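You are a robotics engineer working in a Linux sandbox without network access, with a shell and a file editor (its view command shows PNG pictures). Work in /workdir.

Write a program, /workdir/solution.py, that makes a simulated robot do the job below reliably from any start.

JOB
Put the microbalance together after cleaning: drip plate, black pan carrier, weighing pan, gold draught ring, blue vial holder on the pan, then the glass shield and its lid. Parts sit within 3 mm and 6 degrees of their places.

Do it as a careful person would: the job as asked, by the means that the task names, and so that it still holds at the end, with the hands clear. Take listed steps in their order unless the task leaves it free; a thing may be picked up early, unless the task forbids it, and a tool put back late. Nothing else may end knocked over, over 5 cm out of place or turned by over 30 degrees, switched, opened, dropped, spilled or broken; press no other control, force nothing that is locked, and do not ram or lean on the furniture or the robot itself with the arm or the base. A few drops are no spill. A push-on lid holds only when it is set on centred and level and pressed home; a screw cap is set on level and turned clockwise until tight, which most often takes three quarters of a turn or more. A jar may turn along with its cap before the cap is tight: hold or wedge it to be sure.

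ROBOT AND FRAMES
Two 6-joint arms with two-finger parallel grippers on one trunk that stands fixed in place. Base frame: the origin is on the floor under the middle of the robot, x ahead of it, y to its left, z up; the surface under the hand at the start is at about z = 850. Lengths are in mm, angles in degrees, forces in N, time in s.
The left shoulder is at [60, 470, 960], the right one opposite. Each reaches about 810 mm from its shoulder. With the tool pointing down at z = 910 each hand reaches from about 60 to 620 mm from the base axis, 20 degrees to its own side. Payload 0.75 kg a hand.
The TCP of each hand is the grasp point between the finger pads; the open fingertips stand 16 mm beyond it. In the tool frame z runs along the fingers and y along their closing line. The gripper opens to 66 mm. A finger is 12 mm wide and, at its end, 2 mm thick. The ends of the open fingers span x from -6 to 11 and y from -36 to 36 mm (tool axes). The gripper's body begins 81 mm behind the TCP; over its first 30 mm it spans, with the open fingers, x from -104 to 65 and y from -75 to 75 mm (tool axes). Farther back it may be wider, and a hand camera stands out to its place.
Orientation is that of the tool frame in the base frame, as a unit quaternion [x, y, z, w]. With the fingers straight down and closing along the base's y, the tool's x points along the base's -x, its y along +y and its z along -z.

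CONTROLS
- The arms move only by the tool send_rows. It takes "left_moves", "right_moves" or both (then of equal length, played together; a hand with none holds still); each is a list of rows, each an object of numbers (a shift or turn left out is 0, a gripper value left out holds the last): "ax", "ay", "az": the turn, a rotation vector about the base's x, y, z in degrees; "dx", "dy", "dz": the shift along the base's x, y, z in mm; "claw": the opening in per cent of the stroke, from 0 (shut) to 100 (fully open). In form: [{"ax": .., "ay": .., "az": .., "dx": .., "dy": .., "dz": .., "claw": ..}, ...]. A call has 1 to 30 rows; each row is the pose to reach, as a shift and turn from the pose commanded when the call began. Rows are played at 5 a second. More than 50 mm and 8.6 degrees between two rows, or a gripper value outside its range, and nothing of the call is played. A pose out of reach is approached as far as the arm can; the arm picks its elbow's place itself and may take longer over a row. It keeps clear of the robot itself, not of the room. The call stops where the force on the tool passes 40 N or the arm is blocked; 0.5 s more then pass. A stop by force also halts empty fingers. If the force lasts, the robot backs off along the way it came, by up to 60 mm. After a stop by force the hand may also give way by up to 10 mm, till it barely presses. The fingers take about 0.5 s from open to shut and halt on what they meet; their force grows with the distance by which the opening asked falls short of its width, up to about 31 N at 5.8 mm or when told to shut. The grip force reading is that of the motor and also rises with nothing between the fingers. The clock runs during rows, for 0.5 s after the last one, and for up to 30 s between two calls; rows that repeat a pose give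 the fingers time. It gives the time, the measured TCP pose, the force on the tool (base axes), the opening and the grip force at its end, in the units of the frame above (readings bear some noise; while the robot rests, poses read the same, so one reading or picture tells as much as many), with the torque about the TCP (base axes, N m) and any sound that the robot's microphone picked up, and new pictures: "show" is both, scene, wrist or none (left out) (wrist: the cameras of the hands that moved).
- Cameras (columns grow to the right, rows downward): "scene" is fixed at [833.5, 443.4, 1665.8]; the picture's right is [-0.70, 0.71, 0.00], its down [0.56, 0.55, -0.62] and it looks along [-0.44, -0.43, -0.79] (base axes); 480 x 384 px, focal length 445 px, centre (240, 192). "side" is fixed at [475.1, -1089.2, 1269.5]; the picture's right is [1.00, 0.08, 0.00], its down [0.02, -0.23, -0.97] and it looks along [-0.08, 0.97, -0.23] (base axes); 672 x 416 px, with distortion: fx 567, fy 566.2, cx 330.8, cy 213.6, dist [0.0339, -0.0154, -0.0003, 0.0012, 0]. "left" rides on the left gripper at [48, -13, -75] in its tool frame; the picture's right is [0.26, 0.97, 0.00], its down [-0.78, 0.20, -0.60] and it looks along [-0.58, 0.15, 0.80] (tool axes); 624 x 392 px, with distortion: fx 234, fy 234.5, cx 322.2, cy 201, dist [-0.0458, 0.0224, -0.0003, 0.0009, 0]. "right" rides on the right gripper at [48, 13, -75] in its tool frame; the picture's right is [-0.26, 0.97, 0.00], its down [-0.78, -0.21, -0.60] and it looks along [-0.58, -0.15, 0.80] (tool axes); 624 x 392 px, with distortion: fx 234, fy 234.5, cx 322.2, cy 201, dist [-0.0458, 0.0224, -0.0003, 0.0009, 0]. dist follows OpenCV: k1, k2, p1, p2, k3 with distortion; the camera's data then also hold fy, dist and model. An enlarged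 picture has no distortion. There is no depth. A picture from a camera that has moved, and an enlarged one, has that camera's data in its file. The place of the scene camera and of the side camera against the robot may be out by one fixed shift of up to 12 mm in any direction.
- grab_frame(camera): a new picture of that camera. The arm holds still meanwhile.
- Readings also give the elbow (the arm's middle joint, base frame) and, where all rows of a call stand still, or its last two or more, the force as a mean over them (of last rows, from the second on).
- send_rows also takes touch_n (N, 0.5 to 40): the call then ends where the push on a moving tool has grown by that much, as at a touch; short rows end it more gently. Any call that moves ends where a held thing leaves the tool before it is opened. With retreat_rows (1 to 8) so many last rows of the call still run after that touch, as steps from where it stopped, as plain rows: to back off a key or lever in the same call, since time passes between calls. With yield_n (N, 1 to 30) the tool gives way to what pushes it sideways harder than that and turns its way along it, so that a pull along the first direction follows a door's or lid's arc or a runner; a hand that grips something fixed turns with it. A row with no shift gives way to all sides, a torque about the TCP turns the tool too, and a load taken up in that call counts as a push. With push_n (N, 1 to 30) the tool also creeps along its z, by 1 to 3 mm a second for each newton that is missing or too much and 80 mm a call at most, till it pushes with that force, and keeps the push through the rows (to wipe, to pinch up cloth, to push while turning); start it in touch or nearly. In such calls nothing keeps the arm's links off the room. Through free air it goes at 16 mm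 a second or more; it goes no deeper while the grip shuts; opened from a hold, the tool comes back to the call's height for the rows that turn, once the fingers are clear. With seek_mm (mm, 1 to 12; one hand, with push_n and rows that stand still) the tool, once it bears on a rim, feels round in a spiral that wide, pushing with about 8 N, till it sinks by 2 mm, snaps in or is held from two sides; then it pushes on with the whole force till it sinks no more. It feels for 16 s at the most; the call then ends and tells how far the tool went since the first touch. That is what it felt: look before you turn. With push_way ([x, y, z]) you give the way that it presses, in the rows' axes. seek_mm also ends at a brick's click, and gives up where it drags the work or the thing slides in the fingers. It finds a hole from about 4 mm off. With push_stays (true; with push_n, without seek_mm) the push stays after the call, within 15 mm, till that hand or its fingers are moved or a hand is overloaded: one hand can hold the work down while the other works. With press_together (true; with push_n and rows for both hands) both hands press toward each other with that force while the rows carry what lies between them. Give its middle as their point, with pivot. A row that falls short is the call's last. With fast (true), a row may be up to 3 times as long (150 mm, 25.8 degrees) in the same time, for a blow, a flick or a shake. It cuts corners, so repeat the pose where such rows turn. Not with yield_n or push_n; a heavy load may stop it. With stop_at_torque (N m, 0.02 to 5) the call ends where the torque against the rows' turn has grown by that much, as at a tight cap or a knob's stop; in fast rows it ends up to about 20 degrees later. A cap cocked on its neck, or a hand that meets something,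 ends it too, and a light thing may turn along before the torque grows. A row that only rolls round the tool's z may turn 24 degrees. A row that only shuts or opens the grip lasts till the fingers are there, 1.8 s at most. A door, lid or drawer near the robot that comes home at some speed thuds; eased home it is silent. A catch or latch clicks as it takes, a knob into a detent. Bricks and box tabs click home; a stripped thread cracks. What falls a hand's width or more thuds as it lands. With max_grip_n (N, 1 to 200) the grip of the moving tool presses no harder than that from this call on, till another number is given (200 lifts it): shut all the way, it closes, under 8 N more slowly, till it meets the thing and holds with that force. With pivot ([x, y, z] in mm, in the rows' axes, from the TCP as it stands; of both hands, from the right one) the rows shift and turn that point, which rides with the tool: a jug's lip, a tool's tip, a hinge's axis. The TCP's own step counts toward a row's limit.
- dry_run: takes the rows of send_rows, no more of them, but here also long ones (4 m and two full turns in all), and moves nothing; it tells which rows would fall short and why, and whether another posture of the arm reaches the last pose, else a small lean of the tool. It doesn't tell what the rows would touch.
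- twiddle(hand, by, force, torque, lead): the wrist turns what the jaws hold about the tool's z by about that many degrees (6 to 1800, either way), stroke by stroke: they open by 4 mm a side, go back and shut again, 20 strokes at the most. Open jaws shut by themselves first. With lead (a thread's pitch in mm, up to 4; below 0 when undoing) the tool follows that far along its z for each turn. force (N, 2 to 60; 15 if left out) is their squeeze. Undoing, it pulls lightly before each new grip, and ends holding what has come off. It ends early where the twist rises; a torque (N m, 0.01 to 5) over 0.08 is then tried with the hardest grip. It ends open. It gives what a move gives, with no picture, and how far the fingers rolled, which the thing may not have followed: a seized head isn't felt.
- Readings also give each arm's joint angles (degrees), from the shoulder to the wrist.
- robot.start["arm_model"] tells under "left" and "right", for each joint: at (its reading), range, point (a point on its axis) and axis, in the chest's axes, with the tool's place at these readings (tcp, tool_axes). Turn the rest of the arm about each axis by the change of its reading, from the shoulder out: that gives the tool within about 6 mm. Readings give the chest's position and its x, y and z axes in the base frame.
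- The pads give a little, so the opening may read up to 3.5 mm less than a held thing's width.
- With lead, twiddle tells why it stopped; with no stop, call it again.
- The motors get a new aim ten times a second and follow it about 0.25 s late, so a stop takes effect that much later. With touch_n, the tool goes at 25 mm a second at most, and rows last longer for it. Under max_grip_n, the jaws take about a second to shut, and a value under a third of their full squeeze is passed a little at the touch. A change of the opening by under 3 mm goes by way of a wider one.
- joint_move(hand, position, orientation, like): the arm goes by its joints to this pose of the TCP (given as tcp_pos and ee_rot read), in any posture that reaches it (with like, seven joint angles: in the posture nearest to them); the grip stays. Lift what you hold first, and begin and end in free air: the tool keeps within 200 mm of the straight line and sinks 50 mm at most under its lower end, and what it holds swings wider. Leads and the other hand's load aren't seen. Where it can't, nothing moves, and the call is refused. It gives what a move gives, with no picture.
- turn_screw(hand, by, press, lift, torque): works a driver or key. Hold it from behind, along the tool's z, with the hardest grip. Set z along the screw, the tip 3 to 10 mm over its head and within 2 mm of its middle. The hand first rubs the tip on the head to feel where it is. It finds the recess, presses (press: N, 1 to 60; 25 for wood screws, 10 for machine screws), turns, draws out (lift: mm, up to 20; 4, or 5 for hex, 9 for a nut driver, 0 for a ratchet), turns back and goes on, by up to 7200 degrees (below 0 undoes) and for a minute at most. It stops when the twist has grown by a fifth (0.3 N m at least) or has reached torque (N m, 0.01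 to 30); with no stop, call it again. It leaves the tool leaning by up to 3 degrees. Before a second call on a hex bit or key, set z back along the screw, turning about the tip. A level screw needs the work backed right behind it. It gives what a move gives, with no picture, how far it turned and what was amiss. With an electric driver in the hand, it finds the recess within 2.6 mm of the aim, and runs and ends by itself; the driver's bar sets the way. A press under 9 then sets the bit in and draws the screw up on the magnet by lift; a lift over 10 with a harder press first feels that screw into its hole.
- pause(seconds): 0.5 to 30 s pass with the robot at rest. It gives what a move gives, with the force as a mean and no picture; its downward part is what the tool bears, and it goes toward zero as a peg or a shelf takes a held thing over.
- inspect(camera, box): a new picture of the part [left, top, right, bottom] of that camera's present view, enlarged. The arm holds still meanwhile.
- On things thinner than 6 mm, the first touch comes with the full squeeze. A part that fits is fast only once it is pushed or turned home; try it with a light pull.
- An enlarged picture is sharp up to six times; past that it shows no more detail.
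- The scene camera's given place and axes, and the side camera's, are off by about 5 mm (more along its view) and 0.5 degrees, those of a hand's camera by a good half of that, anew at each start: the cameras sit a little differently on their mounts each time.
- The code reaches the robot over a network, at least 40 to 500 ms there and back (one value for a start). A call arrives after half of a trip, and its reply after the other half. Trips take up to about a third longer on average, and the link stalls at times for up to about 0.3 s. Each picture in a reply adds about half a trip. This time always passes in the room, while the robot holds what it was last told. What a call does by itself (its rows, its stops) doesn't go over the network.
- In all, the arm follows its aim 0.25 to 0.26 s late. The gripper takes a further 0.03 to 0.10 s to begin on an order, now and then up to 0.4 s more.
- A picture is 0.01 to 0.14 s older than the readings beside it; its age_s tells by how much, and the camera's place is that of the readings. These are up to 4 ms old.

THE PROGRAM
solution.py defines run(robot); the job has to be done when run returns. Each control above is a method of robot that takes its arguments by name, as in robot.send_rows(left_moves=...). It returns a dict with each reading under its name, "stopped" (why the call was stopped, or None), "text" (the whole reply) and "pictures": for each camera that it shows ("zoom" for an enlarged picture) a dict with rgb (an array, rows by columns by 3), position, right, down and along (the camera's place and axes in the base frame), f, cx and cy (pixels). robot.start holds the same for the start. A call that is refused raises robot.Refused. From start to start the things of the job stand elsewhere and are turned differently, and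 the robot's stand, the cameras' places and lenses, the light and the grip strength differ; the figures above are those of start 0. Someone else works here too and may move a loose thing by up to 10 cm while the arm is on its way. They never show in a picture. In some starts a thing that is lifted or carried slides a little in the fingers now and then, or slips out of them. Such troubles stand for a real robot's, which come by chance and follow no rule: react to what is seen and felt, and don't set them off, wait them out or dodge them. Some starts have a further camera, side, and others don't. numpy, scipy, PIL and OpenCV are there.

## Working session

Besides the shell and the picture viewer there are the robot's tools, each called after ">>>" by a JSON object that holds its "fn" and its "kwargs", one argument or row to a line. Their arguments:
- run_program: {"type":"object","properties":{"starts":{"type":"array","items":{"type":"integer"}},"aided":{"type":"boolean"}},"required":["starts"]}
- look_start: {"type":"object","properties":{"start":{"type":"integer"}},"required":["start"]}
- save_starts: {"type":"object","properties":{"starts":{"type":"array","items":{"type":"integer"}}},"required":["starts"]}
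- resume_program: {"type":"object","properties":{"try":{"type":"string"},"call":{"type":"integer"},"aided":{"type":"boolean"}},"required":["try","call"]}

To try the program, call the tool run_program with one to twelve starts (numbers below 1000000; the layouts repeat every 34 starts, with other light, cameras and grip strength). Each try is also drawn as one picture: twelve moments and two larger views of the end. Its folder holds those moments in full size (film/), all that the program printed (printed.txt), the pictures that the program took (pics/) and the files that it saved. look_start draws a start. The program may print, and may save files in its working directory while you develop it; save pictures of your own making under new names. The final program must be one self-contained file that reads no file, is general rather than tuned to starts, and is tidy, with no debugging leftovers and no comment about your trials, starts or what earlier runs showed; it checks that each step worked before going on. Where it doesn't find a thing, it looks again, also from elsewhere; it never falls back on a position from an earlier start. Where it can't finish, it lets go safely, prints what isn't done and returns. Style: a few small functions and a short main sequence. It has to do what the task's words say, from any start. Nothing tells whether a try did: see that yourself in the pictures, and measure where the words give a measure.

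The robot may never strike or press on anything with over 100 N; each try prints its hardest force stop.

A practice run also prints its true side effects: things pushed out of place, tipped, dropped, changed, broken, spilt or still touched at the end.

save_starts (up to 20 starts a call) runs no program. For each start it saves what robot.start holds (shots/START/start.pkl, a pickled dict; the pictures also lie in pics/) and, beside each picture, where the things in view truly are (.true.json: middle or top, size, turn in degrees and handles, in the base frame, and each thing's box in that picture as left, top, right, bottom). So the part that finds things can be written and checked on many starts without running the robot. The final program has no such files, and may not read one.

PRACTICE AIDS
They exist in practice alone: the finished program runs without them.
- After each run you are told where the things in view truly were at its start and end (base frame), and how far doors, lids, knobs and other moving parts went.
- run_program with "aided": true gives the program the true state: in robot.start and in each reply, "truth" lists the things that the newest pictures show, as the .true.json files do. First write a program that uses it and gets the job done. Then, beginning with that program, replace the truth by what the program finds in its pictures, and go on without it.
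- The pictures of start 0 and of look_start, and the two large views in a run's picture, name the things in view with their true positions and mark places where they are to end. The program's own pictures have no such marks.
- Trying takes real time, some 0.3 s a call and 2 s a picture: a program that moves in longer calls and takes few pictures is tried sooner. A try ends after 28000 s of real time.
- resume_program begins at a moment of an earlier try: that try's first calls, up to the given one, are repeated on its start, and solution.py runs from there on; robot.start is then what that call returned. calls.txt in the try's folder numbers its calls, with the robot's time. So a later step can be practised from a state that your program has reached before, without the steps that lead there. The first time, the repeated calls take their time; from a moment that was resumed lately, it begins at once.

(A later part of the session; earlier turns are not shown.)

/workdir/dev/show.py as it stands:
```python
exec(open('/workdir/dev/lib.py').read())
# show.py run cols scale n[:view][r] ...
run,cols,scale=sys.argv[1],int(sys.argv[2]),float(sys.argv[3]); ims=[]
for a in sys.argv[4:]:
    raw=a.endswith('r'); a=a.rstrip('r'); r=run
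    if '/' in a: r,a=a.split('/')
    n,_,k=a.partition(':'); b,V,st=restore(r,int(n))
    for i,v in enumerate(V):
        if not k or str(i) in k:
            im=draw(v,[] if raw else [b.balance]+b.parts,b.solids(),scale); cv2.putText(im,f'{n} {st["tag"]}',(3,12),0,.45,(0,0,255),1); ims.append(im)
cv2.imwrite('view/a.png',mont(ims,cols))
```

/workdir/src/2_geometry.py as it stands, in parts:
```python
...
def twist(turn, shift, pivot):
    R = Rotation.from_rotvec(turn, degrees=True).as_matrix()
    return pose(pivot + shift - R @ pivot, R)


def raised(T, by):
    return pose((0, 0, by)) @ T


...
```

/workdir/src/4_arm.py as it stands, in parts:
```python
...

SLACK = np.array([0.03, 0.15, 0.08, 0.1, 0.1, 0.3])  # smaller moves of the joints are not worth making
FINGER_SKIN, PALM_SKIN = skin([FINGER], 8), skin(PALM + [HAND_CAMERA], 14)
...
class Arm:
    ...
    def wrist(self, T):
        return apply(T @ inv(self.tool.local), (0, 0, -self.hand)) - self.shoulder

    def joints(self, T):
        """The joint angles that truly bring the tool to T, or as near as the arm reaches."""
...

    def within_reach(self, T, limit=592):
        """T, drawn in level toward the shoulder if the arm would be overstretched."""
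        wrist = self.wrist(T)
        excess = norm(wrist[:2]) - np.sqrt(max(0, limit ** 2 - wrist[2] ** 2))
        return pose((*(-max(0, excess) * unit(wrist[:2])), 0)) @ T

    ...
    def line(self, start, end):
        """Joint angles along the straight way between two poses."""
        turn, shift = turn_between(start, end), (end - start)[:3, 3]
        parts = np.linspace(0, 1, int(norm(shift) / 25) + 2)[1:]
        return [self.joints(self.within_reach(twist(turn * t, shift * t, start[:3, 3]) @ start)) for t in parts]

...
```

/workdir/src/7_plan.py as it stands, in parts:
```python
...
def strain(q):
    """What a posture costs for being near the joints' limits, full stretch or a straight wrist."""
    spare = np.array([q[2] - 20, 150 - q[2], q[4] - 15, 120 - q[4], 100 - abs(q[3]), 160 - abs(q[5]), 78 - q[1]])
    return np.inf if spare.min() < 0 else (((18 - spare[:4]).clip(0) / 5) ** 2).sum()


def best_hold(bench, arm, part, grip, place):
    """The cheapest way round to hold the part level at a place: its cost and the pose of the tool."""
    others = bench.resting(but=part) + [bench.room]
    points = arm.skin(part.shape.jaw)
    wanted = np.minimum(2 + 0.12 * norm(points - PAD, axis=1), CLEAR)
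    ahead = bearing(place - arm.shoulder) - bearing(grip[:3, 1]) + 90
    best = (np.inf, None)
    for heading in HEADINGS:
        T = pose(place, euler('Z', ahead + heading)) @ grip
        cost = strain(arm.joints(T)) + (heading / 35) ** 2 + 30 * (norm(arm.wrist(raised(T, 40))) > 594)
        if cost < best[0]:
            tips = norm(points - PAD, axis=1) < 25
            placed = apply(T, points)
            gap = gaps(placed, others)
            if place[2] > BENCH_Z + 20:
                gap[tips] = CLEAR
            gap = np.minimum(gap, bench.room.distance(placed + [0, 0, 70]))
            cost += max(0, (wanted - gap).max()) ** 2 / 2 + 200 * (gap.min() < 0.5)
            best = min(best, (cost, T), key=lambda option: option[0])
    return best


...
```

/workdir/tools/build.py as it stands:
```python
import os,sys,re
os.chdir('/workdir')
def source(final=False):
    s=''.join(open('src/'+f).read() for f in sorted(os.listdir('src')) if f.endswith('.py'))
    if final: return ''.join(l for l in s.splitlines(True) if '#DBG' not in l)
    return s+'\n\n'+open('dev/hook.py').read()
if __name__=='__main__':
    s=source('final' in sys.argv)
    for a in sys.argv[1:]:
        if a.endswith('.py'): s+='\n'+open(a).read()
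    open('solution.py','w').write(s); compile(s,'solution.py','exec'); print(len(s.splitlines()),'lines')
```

```bash
cd /workdir && python - <<'EOF'
import re
p='src/4_arm.py'; s=open(p).read()
s=s.replace("def within_reach(self, T, limit=592):","def within_reach(self, T, limit=REACH):")
s=s.replace("self.joints(self.within_reach(twist(turn * t, shift * t, start[:3, 3]) @ start)) for t in parts]","self.joints(self.within_reach(twist(turn * t, shift * t, start[:3, 3]) @ start, 600)) for t in parts]")
s=s.replace("SLACK = np.array(","REACH = 590  # from shoulder to wrist, short of the full stretch\nSLACK = np.array(")
open(p,'w').write(s)
p='src/7_plan.py'; s=open(p).read()
s=s.replace("""        cost = strain(arm.joints(T)) + (heading / 35) ** 2 + 30 * (norm(arm.wrist(raised(T, 40))) > 594)
""","""        stretch = norm(arm.wrist(raised(T, part.shape.hover - part.shape.seat + 10))) - REACH
        cost = strain(arm.joints(T)) + (heading / 35) ** 2 + 8 * max(0, stretch + 4)
""")
open(p,'w').write(s)
EOF
(timeout 570 python dev/t_flow.py $(seq 0 16) > /tmp/f1.txt 2>&1 &  timeout 570 python dev/t_flow.py $(seq 17 33) > /tmp/f2.txt 2>&1; wait); cut -c1-260 /tmp/f1.txt /tmp/f2.txt
```

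```text
 0 R20(17) L30(1) L30(2) L30(2) L55(15) L35(3) L40(5) L40(5) | rows 1386 calls 179 27s travel 1.1s
 1 L40(5) L10(2) L20(0) L20(1) L20(0) L20(0) L20(0) [room 16] | rows 1193 calls 156 25s travel 1.1s
 2 L30(2) L20(2) L20(0) L20(0) L20(0) L20(0) L20(0) | rows 1176 calls 156 28s travel 1.2s
 3 L30(2) L20(0) L20(0) L20(0) L20(0) L20(0) L20(0) | rows 1150 calls 156 25s travel 1.2s
 4 R40(5) L30(1) L30(3) L30(1) L35(2) L35(3) L35(3) | rows 1276 calls 162 24s travel 1.3s
 5 L30(9) L20(1) L20(0) L20(0) L20(0) L20(0) L20(0) | rows 1183 calls 155 21s travel 1.1s
 6 R20(15) L20(0) L20(0) L20(0) L30(1) L35(2) L30(1) L30(2) | rows 1365 calls 176 23s travel 0.8s
 7 R40(5) L30(2) R45(8) L30(1) L30(1) L35(3) L35(3) | rows 1227 calls 158 22s travel 1.1s
 8 L35(2) L20(0) L20(0) L20(0) L35(4) L20(0) L20(0) | rows 1442 calls 167 24s travel 1.3s
 9 R20(1) R30(1) R30(2) R30(2) L30(1) R35(2) L35(3) | rows 1230 calls 157 20s travel 0.9s
10 R30(2) R35(5) R35(3) R35(3) R35(3) L45(7) L45(7) | rows 1373 calls 164 22s travel 1.1s
11 R40(5) L30(2) L30(1) R45(7) L30(1) L35(3) L35(3) | rows 1243 calls 159 20s travel 1.0s
12 L30(1) L20(0) L20(0) L30(1) L20(0) L20(0) L20(0) | rows 1358 calls 164 19s travel 1.2s
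13 R35(3) [room 16] R35(3) L30(2) L30(1) L30(2) L30(1) L30(2) | rows 1349 calls 161 23s travel 1.3s
14 R20(15) L20(0) L20(0) L20(0) L20(0) L20(0) L20(0) L20(0) | rows 1335 calls 177 28s travel 1.2s
15 R40(5) L50(10) R45(8) R45(7) R45(7) L55(14) L55(13) | rows 1448 calls 168 26s travel 1.2s
16 R30(18) L20(0) L30(2) L30(2) L30(1) L30(1) L30(1) L30(2) | rows 1540 calls 186 29s travel 1.2s
17 R40(23) L30(2) L30(1) R20(16) L30(1) L35(2) L35(3) L40(5) L40(5) | rows 1551 calls 199 30s travel 1.1s
18 R35(3) L20(0) L20(0) R40(5) L30(1) L30(1) L30(1) | rows 1229 calls 159 26s travel 1.1s
19 L35(3) L20(3) L20(1) L20(0) L20(0) L20(0) L20(0) | rows 1145 calls 155 21s travel 1.1s
20 L40(4) L20(0) L20(0) L20(0) L20(0) L20(0) L20(0) [room 19] | rows 1273 calls 160 19s travel 0.9s
21 R20(16) L30(1) L30(1) L30(6) R35(20) L35(2) L35(4) L40(5) L40(5) | rows 1573 calls 199 27s travel 1.1s
22 R30(1) R35(3) R35(2) R35(3) R35(3) L45(7) L45(7) | rows 1226 calls 158 22s travel 1.1s
23 L50(20) L30(2) L30(2) R20(16) L30(1) L30(2) L30(1) L30(1) | rows 1350 calls 178 25s travel 1.1s
24 L35(2) L20(0) L10(3) L20(0) L20(0) L20(0) L20(0) | rows 1185 calls 157 20s travel 1.0s
25 R40(5) L30(2) L30(4) L35(2) L30(1) L35(3) L35(3) | rows 1229 calls 158 22s travel 1.1s
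26 L35(2) L30(2) L30(2) L40(4) R45(7) L35(3) L35(3) | rows 1271 calls 160 20s travel 0.8s
27 R20(16) L20(0) L45(7) L20(0) L20(0) L20(0) L20(0) L20(0) | rows 1354 calls 177 25s travel 0.9s
28 L20(0) L20(0) L20(0) L20(0) L20(0) L20(0) L20(0) | rows 1142 calls 155 19s travel 0.9s
29 R20(15) L20(0) L20(0) L30(3) R20(16) L30(1) L30(1) L30(1) L30(2) | rows 1852 calls 211 27s travel 0.9s
30 R30(2) R35(4) R35(4) R35(3) R35(3) L45(7) L45(7) | rows 1225 calls 157 23s travel 1.0s
31 L30(2) L20(0) L20(0) L20(0) L30(1) L20(0) L20(0) | rows 1448 calls 168 22s travel 1.1s
32 R20(16) L30(1) R55(15) L20(0) L30(1) L30(2) L30(1) L30(2) | rows 1455 calls 179 33s travel 1.2s
33 R35(4) L20(0) L20(0) L30(2) R40(5) L30(1) L30(1) | rows 1265 calls 159 27s travel 1.2s
```

```bash
cd /workdir && python tools/build.py
```

```text
1146 lines
```

>>> {"fn": "run_program", "kwargs": {
  "starts": [1,9,15,17,21,32],
  "aided": true
}}

```text
start 1: the program ran to its end; ended at 303 s after 126 calls; force stops 0; side effects: none; picture: runs/011_start1/film.png
truly, at the start (base frame, mm): drip plate middle [435.0, -129.0, 857.0], turned 79.0 degrees; pan carrier middle [255.0, 350.0, 862.0], turned -29.0 degrees; weighing pan middle [376.0, -14.0, 857.0], turned -69.0 degrees; draught ring middle [481.0, 17.0, 873.0], turned 167.0 degrees; vial holder middle [296.0, 41.0, 870.0], turned -16.0 degrees; glass shield middle [287.0, 248.0, 900.0], turned 78.0 degrees; shield lid middle [509.0, 317.0, 866.0], turned 106.0 degrees; microbalance middle [455.0, 140.0, 893.0], turned -90.0 degrees; top drawer middle [419.0, -325.0, 736.0], slid to 0.0 (shut 0.0, open 475.0)
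truly, at the end (base frame, mm): drip plate middle [435.0, -129.0, 857.0], turned 79.0 degrees; pan carrier middle [255.0, 350.0, 862.0], turned -29.0 degrees; weighing pan middle [376.0, -14.0, 857.0], turned -69.0 degrees; draught ring middle [481.0, 17.0, 873.0], turned 167.0 degrees; vial holder middle [296.0, 41.0, 870.0], turned -16.0 degrees; glass shield middle [287.0, 248.0, 900.0], turned 78.0 degrees; shield lid middle [509.0, 317.0, 866.0], turned 106.0 degrees; microbalance middle [455.0, 140.0, 893.0], turned -90.0 degrees; vortex mixer key middle [659.0, -435.0, 876.0], slid to -0.0 (shut 0.0, open 2.0); vortex cup middle [730.0, -435.0, 955.0], slid to -0.0 (shut 0.0, open 3.0)
truly, parts that move: top drawer slides from 0 (shut) to 475 (open) mm: 0 at the start, 0 to 0 on the way, 0 at the end; vortex cup slides from 0 (shut) to 3 (open) mm: -0 at the start, -0 to -0 on the way, -0 at the end; vortex mixer key slides from 0 (shut) to 2 (open) mm: -0 at the start, -0 to -0 on the way, -0 at the end
the drip plate is not where it was
the drip plate is not where it was
the drip plate is not where it was
the drip plate is not where it was
the drip plate is not where it was
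the drip plate is not where it was
the drip plate is not where it was
the drip plate is not where it was
the drip plate is not where it was
the drip plate is not where it was
the drip plate is not where it was
the drip plate is not where it was
Not in place: drip plate, pan carrier, weighing pan, draught ring, vial holder, glass shield, shield lid
calls 126 pics 86 real 424 cpu 79

start 9: the program ran to its end; ended at 611 s after 321 calls; force stops 0; side effects: none; picture: runs/011_start9/film.png
truly, at the start (base frame, mm): drip plate middle [501.0, -177.0, 857.0], turned -85.0 degrees; pan carrier middle [274.0, 28.0, 862.0], turned 80.0 degrees; weighing pan middle [463.0, -283.0, 857.0], turned 175.0 degrees; draught ring middle [263.0, -235.0, 873.0], turned 156.0 degrees; vial holder middle [328.0, -124.0, 870.0], turned 48.0 degrees; glass shield middle [303.0, 129.0, 900.0], turned 85.0 degrees; shield lid middle [454.0, 181.0, 866.0], turned -28.0 degrees; cell light button middle [558.0, -210.0, 1140.0], slid to -0.0 (shut 0.0, open 2.0); microbalance middle [455.0, -10.0, 893.0], turned -90.0 degrees; tube cap middle [715.0, -263.0, 967.0], turned -140.0 degrees; tube cap middle [715.0, -325.0, 967.0], turned -118.0 degrees; top drawer middle [419.0, -475.0, 736.0], slid to 0.0 (shut 0.0, open 475.0); empty tube middle [715.0, -263.0, 912.0], turned -140.0 degrees; empty tube middle [715.0, -325.0, 912.0], turned -118.0 degrees; test-tube rack middle [725.0, -315.0, 885.0], turned -90.0 degrees
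truly, at the end (base frame, mm): drip plate middle [483.0, -10.0, 909.0], turned -55.0 degrees; pan carrier middle [483.0, -10.0, 930.0], turned 76.0 degrees; weighing pan middle [483.0, -10.0, 944.0], turned -131.0 degrees; draught ring middle [484.0, -9.0, 928.0], turned -175.0 degrees; vial holder middle [483.0, -10.0, 965.0], turned 64.0 degrees; glass shield middle [484.0, -10.0, 952.0], turned 77.0 degrees; shield lid middle [483.0, -11.0, 1011.0], turned -10.0 degrees; top drawer middle [419.0, -475.0, 736.0], slid to 0.0 (shut 0.0, open 475.0); cell light button middle [558.0, -210.0, 1140.0], slid to -0.0 (shut 0.0, open 2.0); vortex mixer key middle [659.0, -585.0, 876.0], slid to -0.0 (shut 0.0, open 2.0)
truly, parts that move: cell light button slides from 0 (shut) to 2 (open) mm: -0 at the start, -0 to -0 on the way, -0 at the end; top drawer slides from 0 (shut) to 475 (open) mm: 0 at the start, 0 to 0 on the way, 0 at the end; tare key slides from 0 (shut) to 2 (open) mm: -0 at the start, -0 to -0 on the way, -0 at the end; scale power key slides from 0 (shut) to 2 (open) mm: -0 at the start, -0 to -0 on the way, -0 at the end; vortex mixer key slides from 0 (shut) to 2 (open) mm: -0 at the start, -0 to -0 on the way, -0 at the end
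The balance is put together.
calls 321 pics 144 real 911 cpu 124

start 15: the program ran to its end; ended at 1019 s after 472 calls; force stops 0; side effects: none; picture: runs/011_start15/film.png
truly, at the start (base frame, mm): drip plate middle [489.0, -163.0, 857.0], turned -104.0 degrees; pan carrier middle [356.0, 235.0, 862.0], turned 138.0 degrees; weighing pan middle [386.0, -142.0, 857.0], turned -166.0 degrees; draught ring middle [366.0, 65.0, 873.0], turned 162.0 degrees; vial holder middle [394.0, -66.0, 870.0], turned 179.0 degrees; glass shield middle [467.0, 174.0, 900.0], turned 84.0 degrees; shield lid middle [612.0, 177.0, 866.0], turned -18.0 degrees; microbalance middle [555.0, -10.0, 893.0], turned -90.0 degrees; cell light button middle [658.0, -210.0, 1140.0], slid to -0.0 (shut 0.0, open 2.0)
truly, at the end (base frame, mm): drip plate middle [583.0, -10.0, 909.0], turned -60.0 degrees; pan carrier middle [583.0, -10.0, 930.0], turned 120.0 degrees; weighing pan middle [582.0, -10.0, 944.0], turned 158.0 degrees; draught ring middle [583.0, -11.0, 928.0], turned 143.0 degrees; vial holder middle [582.0, -10.0, 965.0], turned 62.0 degrees; glass shield middle [463.0, 173.0, 900.0], turned 84.0 degrees; shield lid middle [612.0, 177.0, 866.0], turned -18.0 degrees
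truly, parts that move: cell light button slides from 0 (shut) to 2 (open) mm: -0 at the start, -0 to -0 on the way, -0 at the end; top drawer slides from 0 (shut) to 475 (open) mm: 0 at the start, 0 to 0 on the way, 0 at the end; tare key slides from 0 (shut) to 2 (open) mm: -0 at the start, -0 to -0 on the way, -0 at the end; scale power key slides from 0 (shut) to 2 (open) mm: -0 at the start, -0 to -0 on the way, -0 at the end; second drawer slides from 0 (shut) to 475 (open) mm: 0 at the start, 0 to 0 on the way, 0 at the end
the vial holder cannot be made out in the hand
the fingers do not get round the glass shield
the fingers do not get round the glass shield
the fingers do not get round the glass shield
the fingers do not get round the glass shield
the fingers do not get round the glass shield
the fingers do not get round the glass shield
the fingers do not get round the glass shield
the fingers do not get round the glass shield
the fingers do not get round the glass shield
the fingers do not get round the glass shield
the fingers do not get round the glass shield
Not in place: glass shield, shield lid
calls 472 pics 203 real 1347 cpu 186

start 17: the program ran to its end; ended at 817 s after 409 calls; force stops 0; side effects: none; picture: runs/011_start17/film.png
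truly, at the start (base frame, mm): drip plate middle [556.0, -103.0, 857.0], turned -6.0 degrees; pan carrier middle [353.0, -102.0, 862.0], turned -78.0 degrees; weighing pan middle [445.0, -128.0, 857.0], turned 109.0 degrees; draught ring middle [431.0, -36.0, 873.0], turned 14.0 degrees; vial holder middle [345.0, 62.0, 870.0], turned -37.0 degrees; glass shield middle [403.0, 306.0, 900.0], turned 169.0 degrees; shield lid middle [531.0, 282.0, 866.0], turned -97.0 degrees; microbalance middle [555.0, 90.0, 893.0], turned -90.0 degrees; cell light button middle [658.0, -110.0, 1140.0], slid to -0.0 (shut 0.0, open 2.0)
truly, at the end (base frame, mm): drip plate middle [583.0, 89.0, 909.0], turned 1.0 degrees; pan carrier middle [583.0, 90.0, 930.0], turned -49.0 degrees; weighing pan middle [582.0, 89.0, 944.0], turned 149.0 degrees; draught ring middle [583.0, 90.0, 928.0], turned 32.0 degrees; vial holder middle [583.0, 89.0, 965.0], turned 14.0 degrees; glass shield middle [583.0, 90.0, 952.0], turned -160.0 degrees; shield lid middle [582.0, 89.0, 1011.0], turned -80.0 degrees; top drawer middle [519.0, -375.0, 736.0], slid to 0.0 (shut 0.0, open 475.0)
truly, parts that move: cell light button slides from 0 (shut) to 2 (open) mm: -0 at the start, -0 to -0 on the way, -0 at the end; top drawer slides from 0 (shut) to 475 (open) mm: 0 at the start, 0 to 0 on the way, 0 at the end; second drawer slides from 0 (shut) to 475 (open) mm: 0 at the start, 0 to 0 on the way, 0 at the end; scale power key slides from 0 (shut) to 2 (open) mm: -0 at the start, -0 to -0 on the way, -0 at the end; tare key slides from 0 (shut) to 2 (open) mm: -0 at the start, -0 to -0 on the way, -0 at the end
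The balance is put together.
calls 409 pics 178 real 1133 cpu 144

start 21: the program ran to its end; ended at 812 s after 438 calls; force stops 0; side effects: none; picture: runs/011_start21/film.png
truly, at the start (base frame, mm): drip plate middle [475.0, -163.0, 857.0], turned 14.0 degrees; pan carrier middle [380.0, -37.0, 862.0], turned 11.0 degrees; weighing pan middle [495.0, 224.0, 857.0], turned 167.0 degrees; draught ring middle [592.0, -51.0, 873.0], turned -1.0 degrees; vial holder middle [407.0, 154.0, 870.0], turned 172.0 degrees; glass shield middle [379.0, 263.0, 900.0], turned 108.0 degrees; shield lid middle [609.0, 335.0, 866.0], turned -154.0 degrees; microbalance middle [555.0, 90.0, 893.0], turned -90.0 degrees
truly, at the end (base frame, mm): drip plate middle [583.0, 90.0, 909.0], turned 47.0 degrees; pan carrier middle [583.0, 90.0, 930.0], turned 34.0 degrees; weighing pan middle [583.0, 90.0, 944.0], turned -121.0 degrees; draught ring middle [583.0, 90.0, 928.0], turned 48.0 degrees; vial holder middle [583.0, 89.0, 965.0], turned 135.0 degrees; glass shield middle [584.0, 90.0, 952.0], turned 85.0 degrees; shield lid middle [584.0, 89.0, 1011.0], turned 156.0 degrees
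truly, parts that move: cell light button slides from 0 (shut) to 2 (open) mm: -0 at the start, -0 to -0 on the way, -0 at the end; top drawer slides from 0 (shut) to 475 (open) mm: 0 at the start, 0 to 0 on the way, 0 at the end; scale power key slides from 0 (shut) to 2 (open) mm: -0 at the start, -0 to -0 on the way, -0 at the end; vortex mixer key slides from 0 (shut) to 2 (open) mm: -0 at the start, -0 to -0 on the way, -0 at the end; tare key slides from 0 (shut) to 2 (open) mm: -0 at the start, -0 to -0 on the way, -0 at the end
the drip plate is not where it was
The balance is put together.
calls 438 pics 191 real 1171 cpu 181

start 32: the program ran to its end; ended at 781 s after 368 calls; force stops 0; side effects: none; picture: runs/011_start32/film.png
truly, at the start (base frame, mm): drip plate middle [524.0, -40.0, 857.0], turned 92.0 degrees; pan carrier middle [607.0, -147.0, 862.0], turned -43.0 degrees; weighing pan middle [324.0, 78.0, 857.0], turned 33.0 degrees; draught ring middle [374.0, -28.0, 873.0], turned 87.0 degrees; vial holder middle [335.0, 169.0, 870.0], turned 97.0 degrees; glass shield middle [361.0, 275.0, 900.0], turned 179.0 degrees; shield lid middle [492.0, 248.0, 866.0], turned 92.0 degrees; microbalance middle [505.0, 90.0, 893.0], turned -90.0 degrees; cell light button middle [608.0, -110.0, 1140.0], slid to -0.0 (shut 0.0, open 2.0)
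truly, at the end (base frame, mm): drip plate middle [533.0, 90.0, 909.0], turned 58.0 degrees; pan carrier middle [533.0, 90.0, 930.0], turned 16.0 degrees; weighing pan middle [533.0, 90.0, 944.0], turned 50.0 degrees; draught ring middle [533.0, 90.0, 928.0], turned 107.0 degrees; vial holder middle [533.0, 91.0, 965.0], turned 75.0 degrees; glass shield middle [533.0, 90.0, 952.0], turned 174.0 degrees; shield lid middle [533.0, 90.0, 1011.0], turned 50.0 degrees; top drawer middle [469.0, -375.0, 736.0], slid to 0.0 (shut 0.0, open 475.0)
truly, parts that move: cell light button slides from 0 (shut) to 2 (open) mm: -0 at the start, -0 to -0 on the way, -0 at the end; top drawer slides from 0 (shut) to 475 (open) mm: 0 at the start, 0 to 0 on the way, 0 at the end; tare key slides from 0 (shut) to 2 (open) mm: -0 at the start, -0 to -0 on the way, -0 at the end; scale power key slides from 0 (shut) to 2 (open) mm: -0 at the start, -0 to -0 on the way, -0 at the end
The balance is put together.
calls 368 pics 161 real 1077 cpu 114
```

```bash
cd /workdir; grep -v joints runs/011_start1/trace.txt | head -60 | cut -c1-220
```

```text
[1] travel left 0 0 26
[2]     left [-1.6 -1.1 -0.3]
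[3] travel right 0 0 26
[4]     left [-3.5  0.3 -0.1]
[6]     guess [480. 138. 850.] 0.6
[12]   search glass shield
[12]     guess [281. 244. 850.] 0.7
[12]   search shield lid
[12]     guess [505. 316. 850.] 0.72
[12]   search draught ring
[12]     guess [479.  14. 850.] 0.66
[12]   search vial holder
[12]     guess [293.  38. 850.] 0.7
[12]   search drip plate
[12]     guess [ 433. -132.  850.] 0.7
[12]   search pan carrier
[12]     guess [251. 348. 850.] 0.77
[12]   search weighing pan
[12]     guess [373. -16. 850.] 0.59
[12] look1 update balance:0.67/364,0.61/326,0.68/366,0.67/564,0.67/467,0.66/369 shield:0.00/0,0.62/314,0.62/353,0.87/316,0.84/612,0.77/472 lid:0.00/0,0.72/192,0.71/221,0.00/0,0.70/356,0.73/278 ring:0.65/172,0.64/150,0.00
[12] plan drip plate left cost 4.9 4.9 to [480. 138. 902.] tilt 40 [-58.7  64.5  38.4 -14.8  39.   22.8] [-51.4  36.4  79.1  41.9  41.1 -69.7]
[13] travel left 0 0 26
[14]     left [ 1.6 -1.1 -5.6]
[15]     guess [ 433.1 -131.2  850. ] 0.33
[15]     guess [ 433.1 -131.2  850. ] 0.33
[15]     guess [ 473.1 -149.2  850. ] 0.03
[15]     guess [ 395.1 -115.2  850. ] 0.05
[15] look2 sight_part plate:0.08/169 bias [0. 0. 0.] [0. 0. 0.]
[15] TROUBLE the drip plate is not where it was
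[15] travel left 0 0 26
[16]     left [-3.2  1.9  0.9]
[22] look3 update balance:0.69/366,0.61/328,0.67/363,0.67/553,0.65/462,0.66/367 shield:0.00/0,0.62/314,0.63/353,0.84/328,0.84/608,0.77/472 lid:0.00/0,0.72/192,0.71/218,0.00/0,0.70/355,0.72/276 ring:0.65/172,0.64/150,0.00
[22] plan drip plate left cost 4.9 4.9 to [480. 138. 902.] tilt 40 [-58.7  64.5  38.4 -14.8  39.   22.8] [-51.4  36.4  79.1  41.9  41.1 -69.7]
[23] travel left 0 0 26
[24]     left [ 0.4 -3.1 -9.9]
[25]     guess [ 433.1 -131.2  850. ] 0.31
[25]     guess [ 433.1 -131.2  850. ] 0.31
[25]     guess [ 463.1 -157.2  850. ] 0.03
[25]     guess [419.1 -83.2 850. ] 0.04
[25] look4 sight_part plate:0.08/170 bias [0. 0. 0.] [0. 0. 0.]
[25] TROUBLE the drip plate is not where it was
[25] travel left 0 0 26
[26]     left [-1.   0.9  1.3]
[32] look5 update balance:0.69/366,0.61/328,0.67/363,0.67/553,0.65/462,0.66/367 shield:0.00/0,0.62/314,0.63/353,0.84/328,0.84/608,0.78/472 lid:0.00/0,0.72/192,0.71/218,0.00/0,0.70/355,0.73/276 ring:0.65/172,0.64/150,0.00
[32] plan drip plate left cost 4.9 4.9 to [480. 138. 902.] tilt 40 [-58.7  64.5  38.4 -14.8  39.   22.8] [-51.4  36.4  79.1  41.9  41.1 -69.7]
[33] travel left 0 0 26
[34]     left [-0.3 -2.8 -4.5]
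[35]     guess [ 433.1 -131.2  850. ] 0.31
[35]     guess [ 433.1 -131.2  850. ] 0.31
[35]     guess [ 465.1 -153.2  850. ] 0.04
[35]     guess [ 389.1 -105.2  850. ] 0.07
[35] look6 sight_part plate:0.08/164 bias [0. 0. 0.] [0. 0. 0.]
[35] TROUBLE the drip plate is not where it was
[35] travel left 0 0 26
[36]     left [-1.6 -0.1  1.3]
[42] look7 update balance:0.69/366,0.61/328,0.67/363,0.67/553,0.65/462,0.66/367 shield:0.00/0,0.62/314,0.63/353,0.84/328,0.84/608,0.77/472 lid:0.00/0,0.72/192,0.71/218,0.00/0,0.70/355,0.72/276 ring:0.65/172,0.64/150,0.00
[42] plan drip plate left cost 4.9 4.9 to [480. 138. 902.] tilt 40 [-58.7  64.5  38.4 -14.8  39.   22.8] [-51.4  36.4  79.1  41.9  41.1 -69.7]
[43] travel left 0 0 26
[44]     left [-0.5 -3.  -2. ]
[45]     guess [ 433.1 -131.2  850. ] 0.32
```

```bash
cd /workdir && grep -v joints runs/011_start15/trace.txt | awk '/plan vial/{f=1} f' | head -170 | cut -c1-250
```

```text
[211] plan vial holder left cost 9.7 9.7 to [582.  -14.  944.5] tilt 50 [-67.2  49.   69.6  60.6  34.3 -84.9] [-42.2  54.5  40.6   0.1  34.7  -1.5]
[212] travel left 0 0 26
[214]     left [-0.2 -1.9 -1.1]
[215]     guess [392.8 -69.  850. ] 0.64
[215] look32 sight_part holder:0.64/163 bias [-2.1 -9.8 -1.3] [-0.1 -1.2  0.5]
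[215]   shift [ 10.7  -6.  -19.2] 2.0
[216]     left [ 0.7 -0.5 -0.2]
[217]     guess [392.9 -69.  850. ] 0.64
[217] look33 sight_part holder:0.64/370 bias [-2.3 -9.8 -1.1] [-0.1 -1.4  0.5]
[217]   shift [ 0.3 -0.4 -4.3] 0.3
[218]     left [ 0.2 -0.7  1.9]
[218]   shift [ 0.2 -0.7 -9. ] 0.3
[219]     left [-0.3  0.6 -2.5]
[219]   shift [-0.3  0.6 -9. ] 0.4
[220]     left [-0.8  0.2 -0.5]
[220]   shift [-0.8  0.2 -5.6] 0.4
[221]     left [ 0.3  0.6 -0.8]
[221]   shift [ 0.3  0.6 -2.4] 1.6
[222]     left [ 0.2  1.1 -2.3]
[222]   shift [ 0.2  1.1 -2.3] 2.1
[223]     left [ 0.6  0.2 -0.6]
[224] grip vial holder 17.8 [-0.  -0.2 28. ]
[225] travel left 120 0 26
[227]     left [ 1.4 -0.6 -6.7]
[230]     guess (0, 0) 0.4
[230]     guess (0, 6) 0.39
[230]     guess (12, 0) 0.39
[230]     guess (12, 6) 0.18
[230]     guess (-12, 0) 0.4
[230]     guess (-12, 6) 0.23
[230]     guess (25, 0) 0.2
[230]     guess (25, 6) 0.2
[230]     guess (-25, 0) 0.18
[230]     guess (-25, 6) 0.15
[230] look34 sight_load holder:0.23/251,0.14/203,0.12/229 balance:0.37/16,0.71/570,0.73/263 bias [-2.3 -9.8 -1.1] [-0.1 -1.4  0.5] part [ -2.    1.3 135.7] lean 1.8 pad [ 0.1 -0.  28. ] tilt 51.9 roll -0.0 TRUE [  1.6   1.5 132. ] 3
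[230] TROUBLE the vial holder cannot be made out in the hand
[230] travel left 100 0 25.5
[232]     left [-1.6 -2.2  4.9]
[232]   shift [-1.5 -2.5 -8. ] 0.7
[233]     left [-0.5 -0.9  3.5]
[233]   shift [-0.5 -0.9 -8. ] 0.4
[234]     left [-0.3  0.3 -1.6]
[234]   shift [-0.3  0.3 -8. ] 0.2
[235]     left [-1.   1.6 -7.7]
[235]   shift [-1.   1.6 -8. ] 0.9
[236]     left [-1.2  1.9 -7.9]
[237] travel left 0 0 26
[239]     left [-2.4  0.7  3.4]
[245]   search vial holder
[245]     guess [337. -52. 850.] 0.67
[245] look35 update balance:0.67/244,0.73/284,0.00/0,0.63/195,0.66/256,0.67/313 shield:0.53/66,0.49/314,0.53/428,0.69/276,0.74/509,0.75/628 lid:0.61/105,0.56/207,0.56/238,0.64/70,0.61/92,0.62/113 ring:0.69/155,0.72/183,0.00/0,0.62/136,0.68/178,0.67/2
[245] plan vial holder right cost 9.7 9.7 to [582.  -14.  944.5] tilt 50 [  42.9   32.7   99.3   73.8   33.6 -100.5] [39.4 52.6 44.   5.2 35.8 -2. ]
[246] travel right 0 0 26
[248]     left [-0.2 -0.4  3.6]
[249]     guess [338.1 -52.6 850. ] 0.69
[249] look36 sight_part holder:0.69/198 bias [ 6.2 11.3  2.8] [ 0.5  2.1 -3.7]
[249]   shift [2.4 8.7 1.1] 4.9
[250]     left [0.1 0.6 1.9]
[251]     guess [338.  -52.8 850. ] 0.73
[251] look37 sight_part holder:0.73/376 bias [ 7.4 12.6  3.3] [ 0.1  2.4 -3.9]
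[251]   shift [ 2.1  0.8 -0.9] 1.0
[252]     left [0.3 1.6 1.3]
[252]   shift [0.3 1.6 1.3] 0.4
[253]     left [ 1.5 -0.2  0.6]
[253]   shift [ 1.5 -0.2 -9. ] 0.8
[254]     left [-0.7  0.5  0.2]
[254]   shift [-0.7  0.5 -9. ] 0.4
[255]     left [ 0.1 -0.4 -0.1]
[255]   shift [ 0.1 -0.4 -4.6] 0.6
[256]     left [-0.5 -0.4 -1.3]
[256]   shift [-0.5 -0.4 -1.9] 0.2
[257]     left [-0.9  0.3  0.1]
[258] grip vial holder 17.7 [ 0.4 -0.8 26.5]
[259] travel right 120 0 26
[261]     left [ 1.7  0.7 -9.6]
[264]     guess (0, 0) 0.38
[264]     guess (0, 6) 0.32
[264]     guess (12, 0) 0.51
[264] look38 sight_load holder:0.51/241,0.50/80,0.48/144 balance:0.00/0,0.58/290,0.75/256 bias [-1.8 12.7 -5.4] [ 0.8 -2.5 -4.1] part [  1.1  -0.9 153.8] lean 4.6 pad [-0.5  0.3 26.1] tilt 51.0 roll 1.2 TRUE [  1.5  -1.5 154.1] 4
[264]   shift [ -1.1   0.9 -38.8] 4.6
[265]     left [-0.   0.9  8.1]
[265]   shift [-0.   0.9  8.1] 0.7
[266]     left [ 1.2 -0.5  0.5]
[266]   shift [ 1.2 -0.5 -5. ] 1.0
[267]     left [ 0.5 -0.1 -1. ]
[267]   shift [ 0.5 -0.1 -2. ] 0.6
[268]     left [-0.3 -0.8 -2.2]
[268]   shift [-0.3 -0.8 -2.2] 0.3
[269]     left [0.2 0.  1.6]
[272]     guess (0, 0) 0.47
[272]     guess (0, 6) 0.47
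[272]     guess (12, 0) 0.47
[272]     guess (12, 6) 0.21
[272]     guess (-12, 0) 0.47
[272]     guess (-12, 6) 0.47
[272]     guess (25, 0) 0.1
[272]     guess (25, 6) 0.17
[272]     guess (-25, 0) 0.17
[272]     guess (-25, 6) 0.15
[272] look39 sight_load holder:0.47/301,0.46/60,0.50/169 balance:0.63/147,0.58/298,0.75/376 bias [-1.7 12.  -4.4] [ 1.2 -2.1 -3.7] part [  0.2  -0.3 106.1] lean 0.8 pad [-0.3  0.2 26. ] tilt 50.8 roll 1.2 TRUE [ -0.2  -0.2 106. ] 1
[272]   shift [-0.2  0.3 -5. ] 0.8
[273]     left [-0.7  0.5 -2.1]
[273]   shift [-0.7  0.5 -5. ] 0.6
[274]     left [ 0.5 -0.4 -2.5]
[274]   shift [ 0.5 -0.4 -5. ] 0.6
[275]     left [-0.5  0.4  1.3]
[278]     guess (0, 0) 0.32
[278]     guess (0, 6) 0.32
[278]     guess (12, 0) 0.28
[278]     guess (12, 6) 0.26
[278]     guess (-12, 0) 0.45
[278]     guess (-12, 6) 0.17
[278]     guess (25, 0) 0.35
[278]     guess (25, 6) 0.34
[278]     guess (-25, 0) 0.22
[278]     guess (-25, 6) 0.18
[278] look40 sight_load holder:0.45/202,0.51/47,0.39/74 balance:0.63/207,0.61/290,0.70/501 bias [-1.8 12.9 -4.7] [ 0.9 -2.1 -3.8] part [-0.2  0.2 94.7] lean 0.2 pad [-0.   0.2 26. ] tilt 50.7 roll 1.0 TRUE [-0.   0.1 95. ] 0
[283]     guess 2 0.62
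[283] look41 released plate:0.28/3,0.41/118,0.75/314 carrier:0.00/0,0.00/0,0.00/0 pan:0.48/225,0.50/45,0.59/296 ring:0.72/209,0.58/155,0.76/377 holder:0.61/251,0.40/19,0.64/208 bias [-2.3 11.  -5.1] [ 1.3 -2.2 -3.5]
[283] result vial holder True [-0.5 -0.   0.5] 0.1
[283] travel right 160 0 26
[285]     left [-0.1 -0.1 -0.7]
[291] look42 update balance:0.65/242,0.74/284,0.00/0,0.63/195,0.67/256,0.67/313 shield:0.50/70,0.49/314,0.53/428,0.69/275,0.73/509,0.75/628 lid:0.61/110,0.55/207,0.56/238,0.65/70,0.61/92,0.61/113 ring:0.69/154,0.72/183,0.00/0,0.62/126,0.68/164,0.68/2
[291] plan glass shield left cost 13.2 13.2 to [582. -14. 902.] tilt 55 [ -53.5   28.3   95.6   72.3   38.2 -101. ] [-41.9  52.1  44.3 -23.7  33.4  29.3]
[292] travel left 0 0 26
[293]     left [ 0.8 -1.3  4.7]
[294]     guess [466.2 171.  850. ] 0.68
[294] look43 sight_part shield:0.68/423 bias [-3.  -9.4 -1.6] [ 0.3 -1.5  0.5]
[294]   shift [  9.7  -2.5 -10. ] 0.6
[295]     left [1.2 0.7 2.2]
[296]     guess [466.1 171.1 850. ] 0.72
[296] look44 sight_part shield:0.72/721 bias [-3.3 -9.4 -1.9] [ 0.6 -1.6  0.5]
[296]   shift [ 1.2  1.  -2.2] 0.3
[297]     left [-0.2  0.2 -0.5]
[297]   shift [-0.2  0.2 -9. ] 1.0
[298]     left [ 0.2 -0.9  0.4]
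[298]   shift [ 0.2 -0.9 -9. ] 0.1
[299]     left [ 0.1  0.7 -0.3]
[299]   shift [ 0.1  0.7 -5.7] 0.2
[300]     left [-0.4  0.9 -5.2]
[300]   shift [-0.4  0.9 -5.4] 0.6
[301]     left [-0.9  0.6 -5.2]
[301] TROUBLE the fingers do not get round the glass shield
[301] travel left 0 0 26
[302]     left [-4.2  1.2  2.4]
[308] look45 update balance:0.65/242,0.73/284,0.00/0,0.63/195,0.66/256,0.67/313 shield:0.49/70,0.47/314,0.50/428,0.66/275,0.72/509,0.71/628 lid:0.61/110,0.56/207,0.56/238,0.65/70,0.61/92,0.61/113 ring:0.69/154,0.72/183,0.00/0,0.63/126,0.68/164,0.68/2
[308] plan glass shield left cost 13.2 13.2 to [582. -14. 902.] tilt 55 [ -53.7   28.6   95.2   71.8   39.  -100.7] [-42.2  52.   44.7 -22.3  32.8  28. ]
[309] travel left 0 0 26
[310]     left [-1.2 -3.5  4.8]
[311]     guess [466.1 171.4 850. ] 0.68
[311] look46 sight_part shield:0.68/427 bias [-3.3 -8.9 -1.7] [ 0.5 -1.6  0.5]
[311]   shift [ 7.7 -4.9 -8.8] 1.1
[312]     left [1.4 0.3 0.6]
[313]     guess [465.9 171.4 850. ] 0.72
[313] look47 sight_part shield:0.72/737 bias [-2.8 -9.2 -2.1] [ 0.6 -1.5  0.5]
[313]   shift [ 1.7  0.7 -3.2] 0.3
[314]     left [-0.1 -0.5 -0.2]
[314]   shift [-0.1 -0.5 -9. ] 0.4
[315]     left [-0.3 -1.   1. ]
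[315]   shift [-0.3 -1.  -9. ] 0.1
[316]     left [-0.5 -0.1  0.2]
[316]   shift [-0.5 -0.1 -5. ] 0.1
[317]     left [-0.9  0.3 -4.9]
[317]   shift [-0.9  0.3 -4.9] 0.6
[318]     left [-0.9  0.6 -4.7]
[318] TROUBLE the fingers do not get round the glass shield
[318] travel left 0 0 26
[319]     left [-1.9  1.6  3.1]
[325] look48 update balance:0.65/242,0.74/284,0.00/0,0.63/195,0.67/256,0.66/313 shield:0.45/68,0.43/314,0.44/428,0.61/274,0.69/509,0.68/628 lid:0.62/110,0.55/207,0.56/238,0.65/70,0.62/92,0.61/113 ring:0.70/154,0.72/183,0.00/0,0.63/126,0.68/164,0.68/2
[325] plan glass shield left cost 13.2 13.2 to [582. -14. 902.] tilt 55 [ -53.7   28.6   95.2   71.9   39.  -100.9] [-42.3  52.1  44.5 -22.3  32.8  27.9]
```

```bash
cd /workdir && python dev/show.py 011_start1 2 1 2r 2 011_start15/44 011_start15/47r && cp view/a.png view/b.png && python dev/show.py 011_start15 3 0.8 34r 38 40r 40
```

```text
(no output)
```

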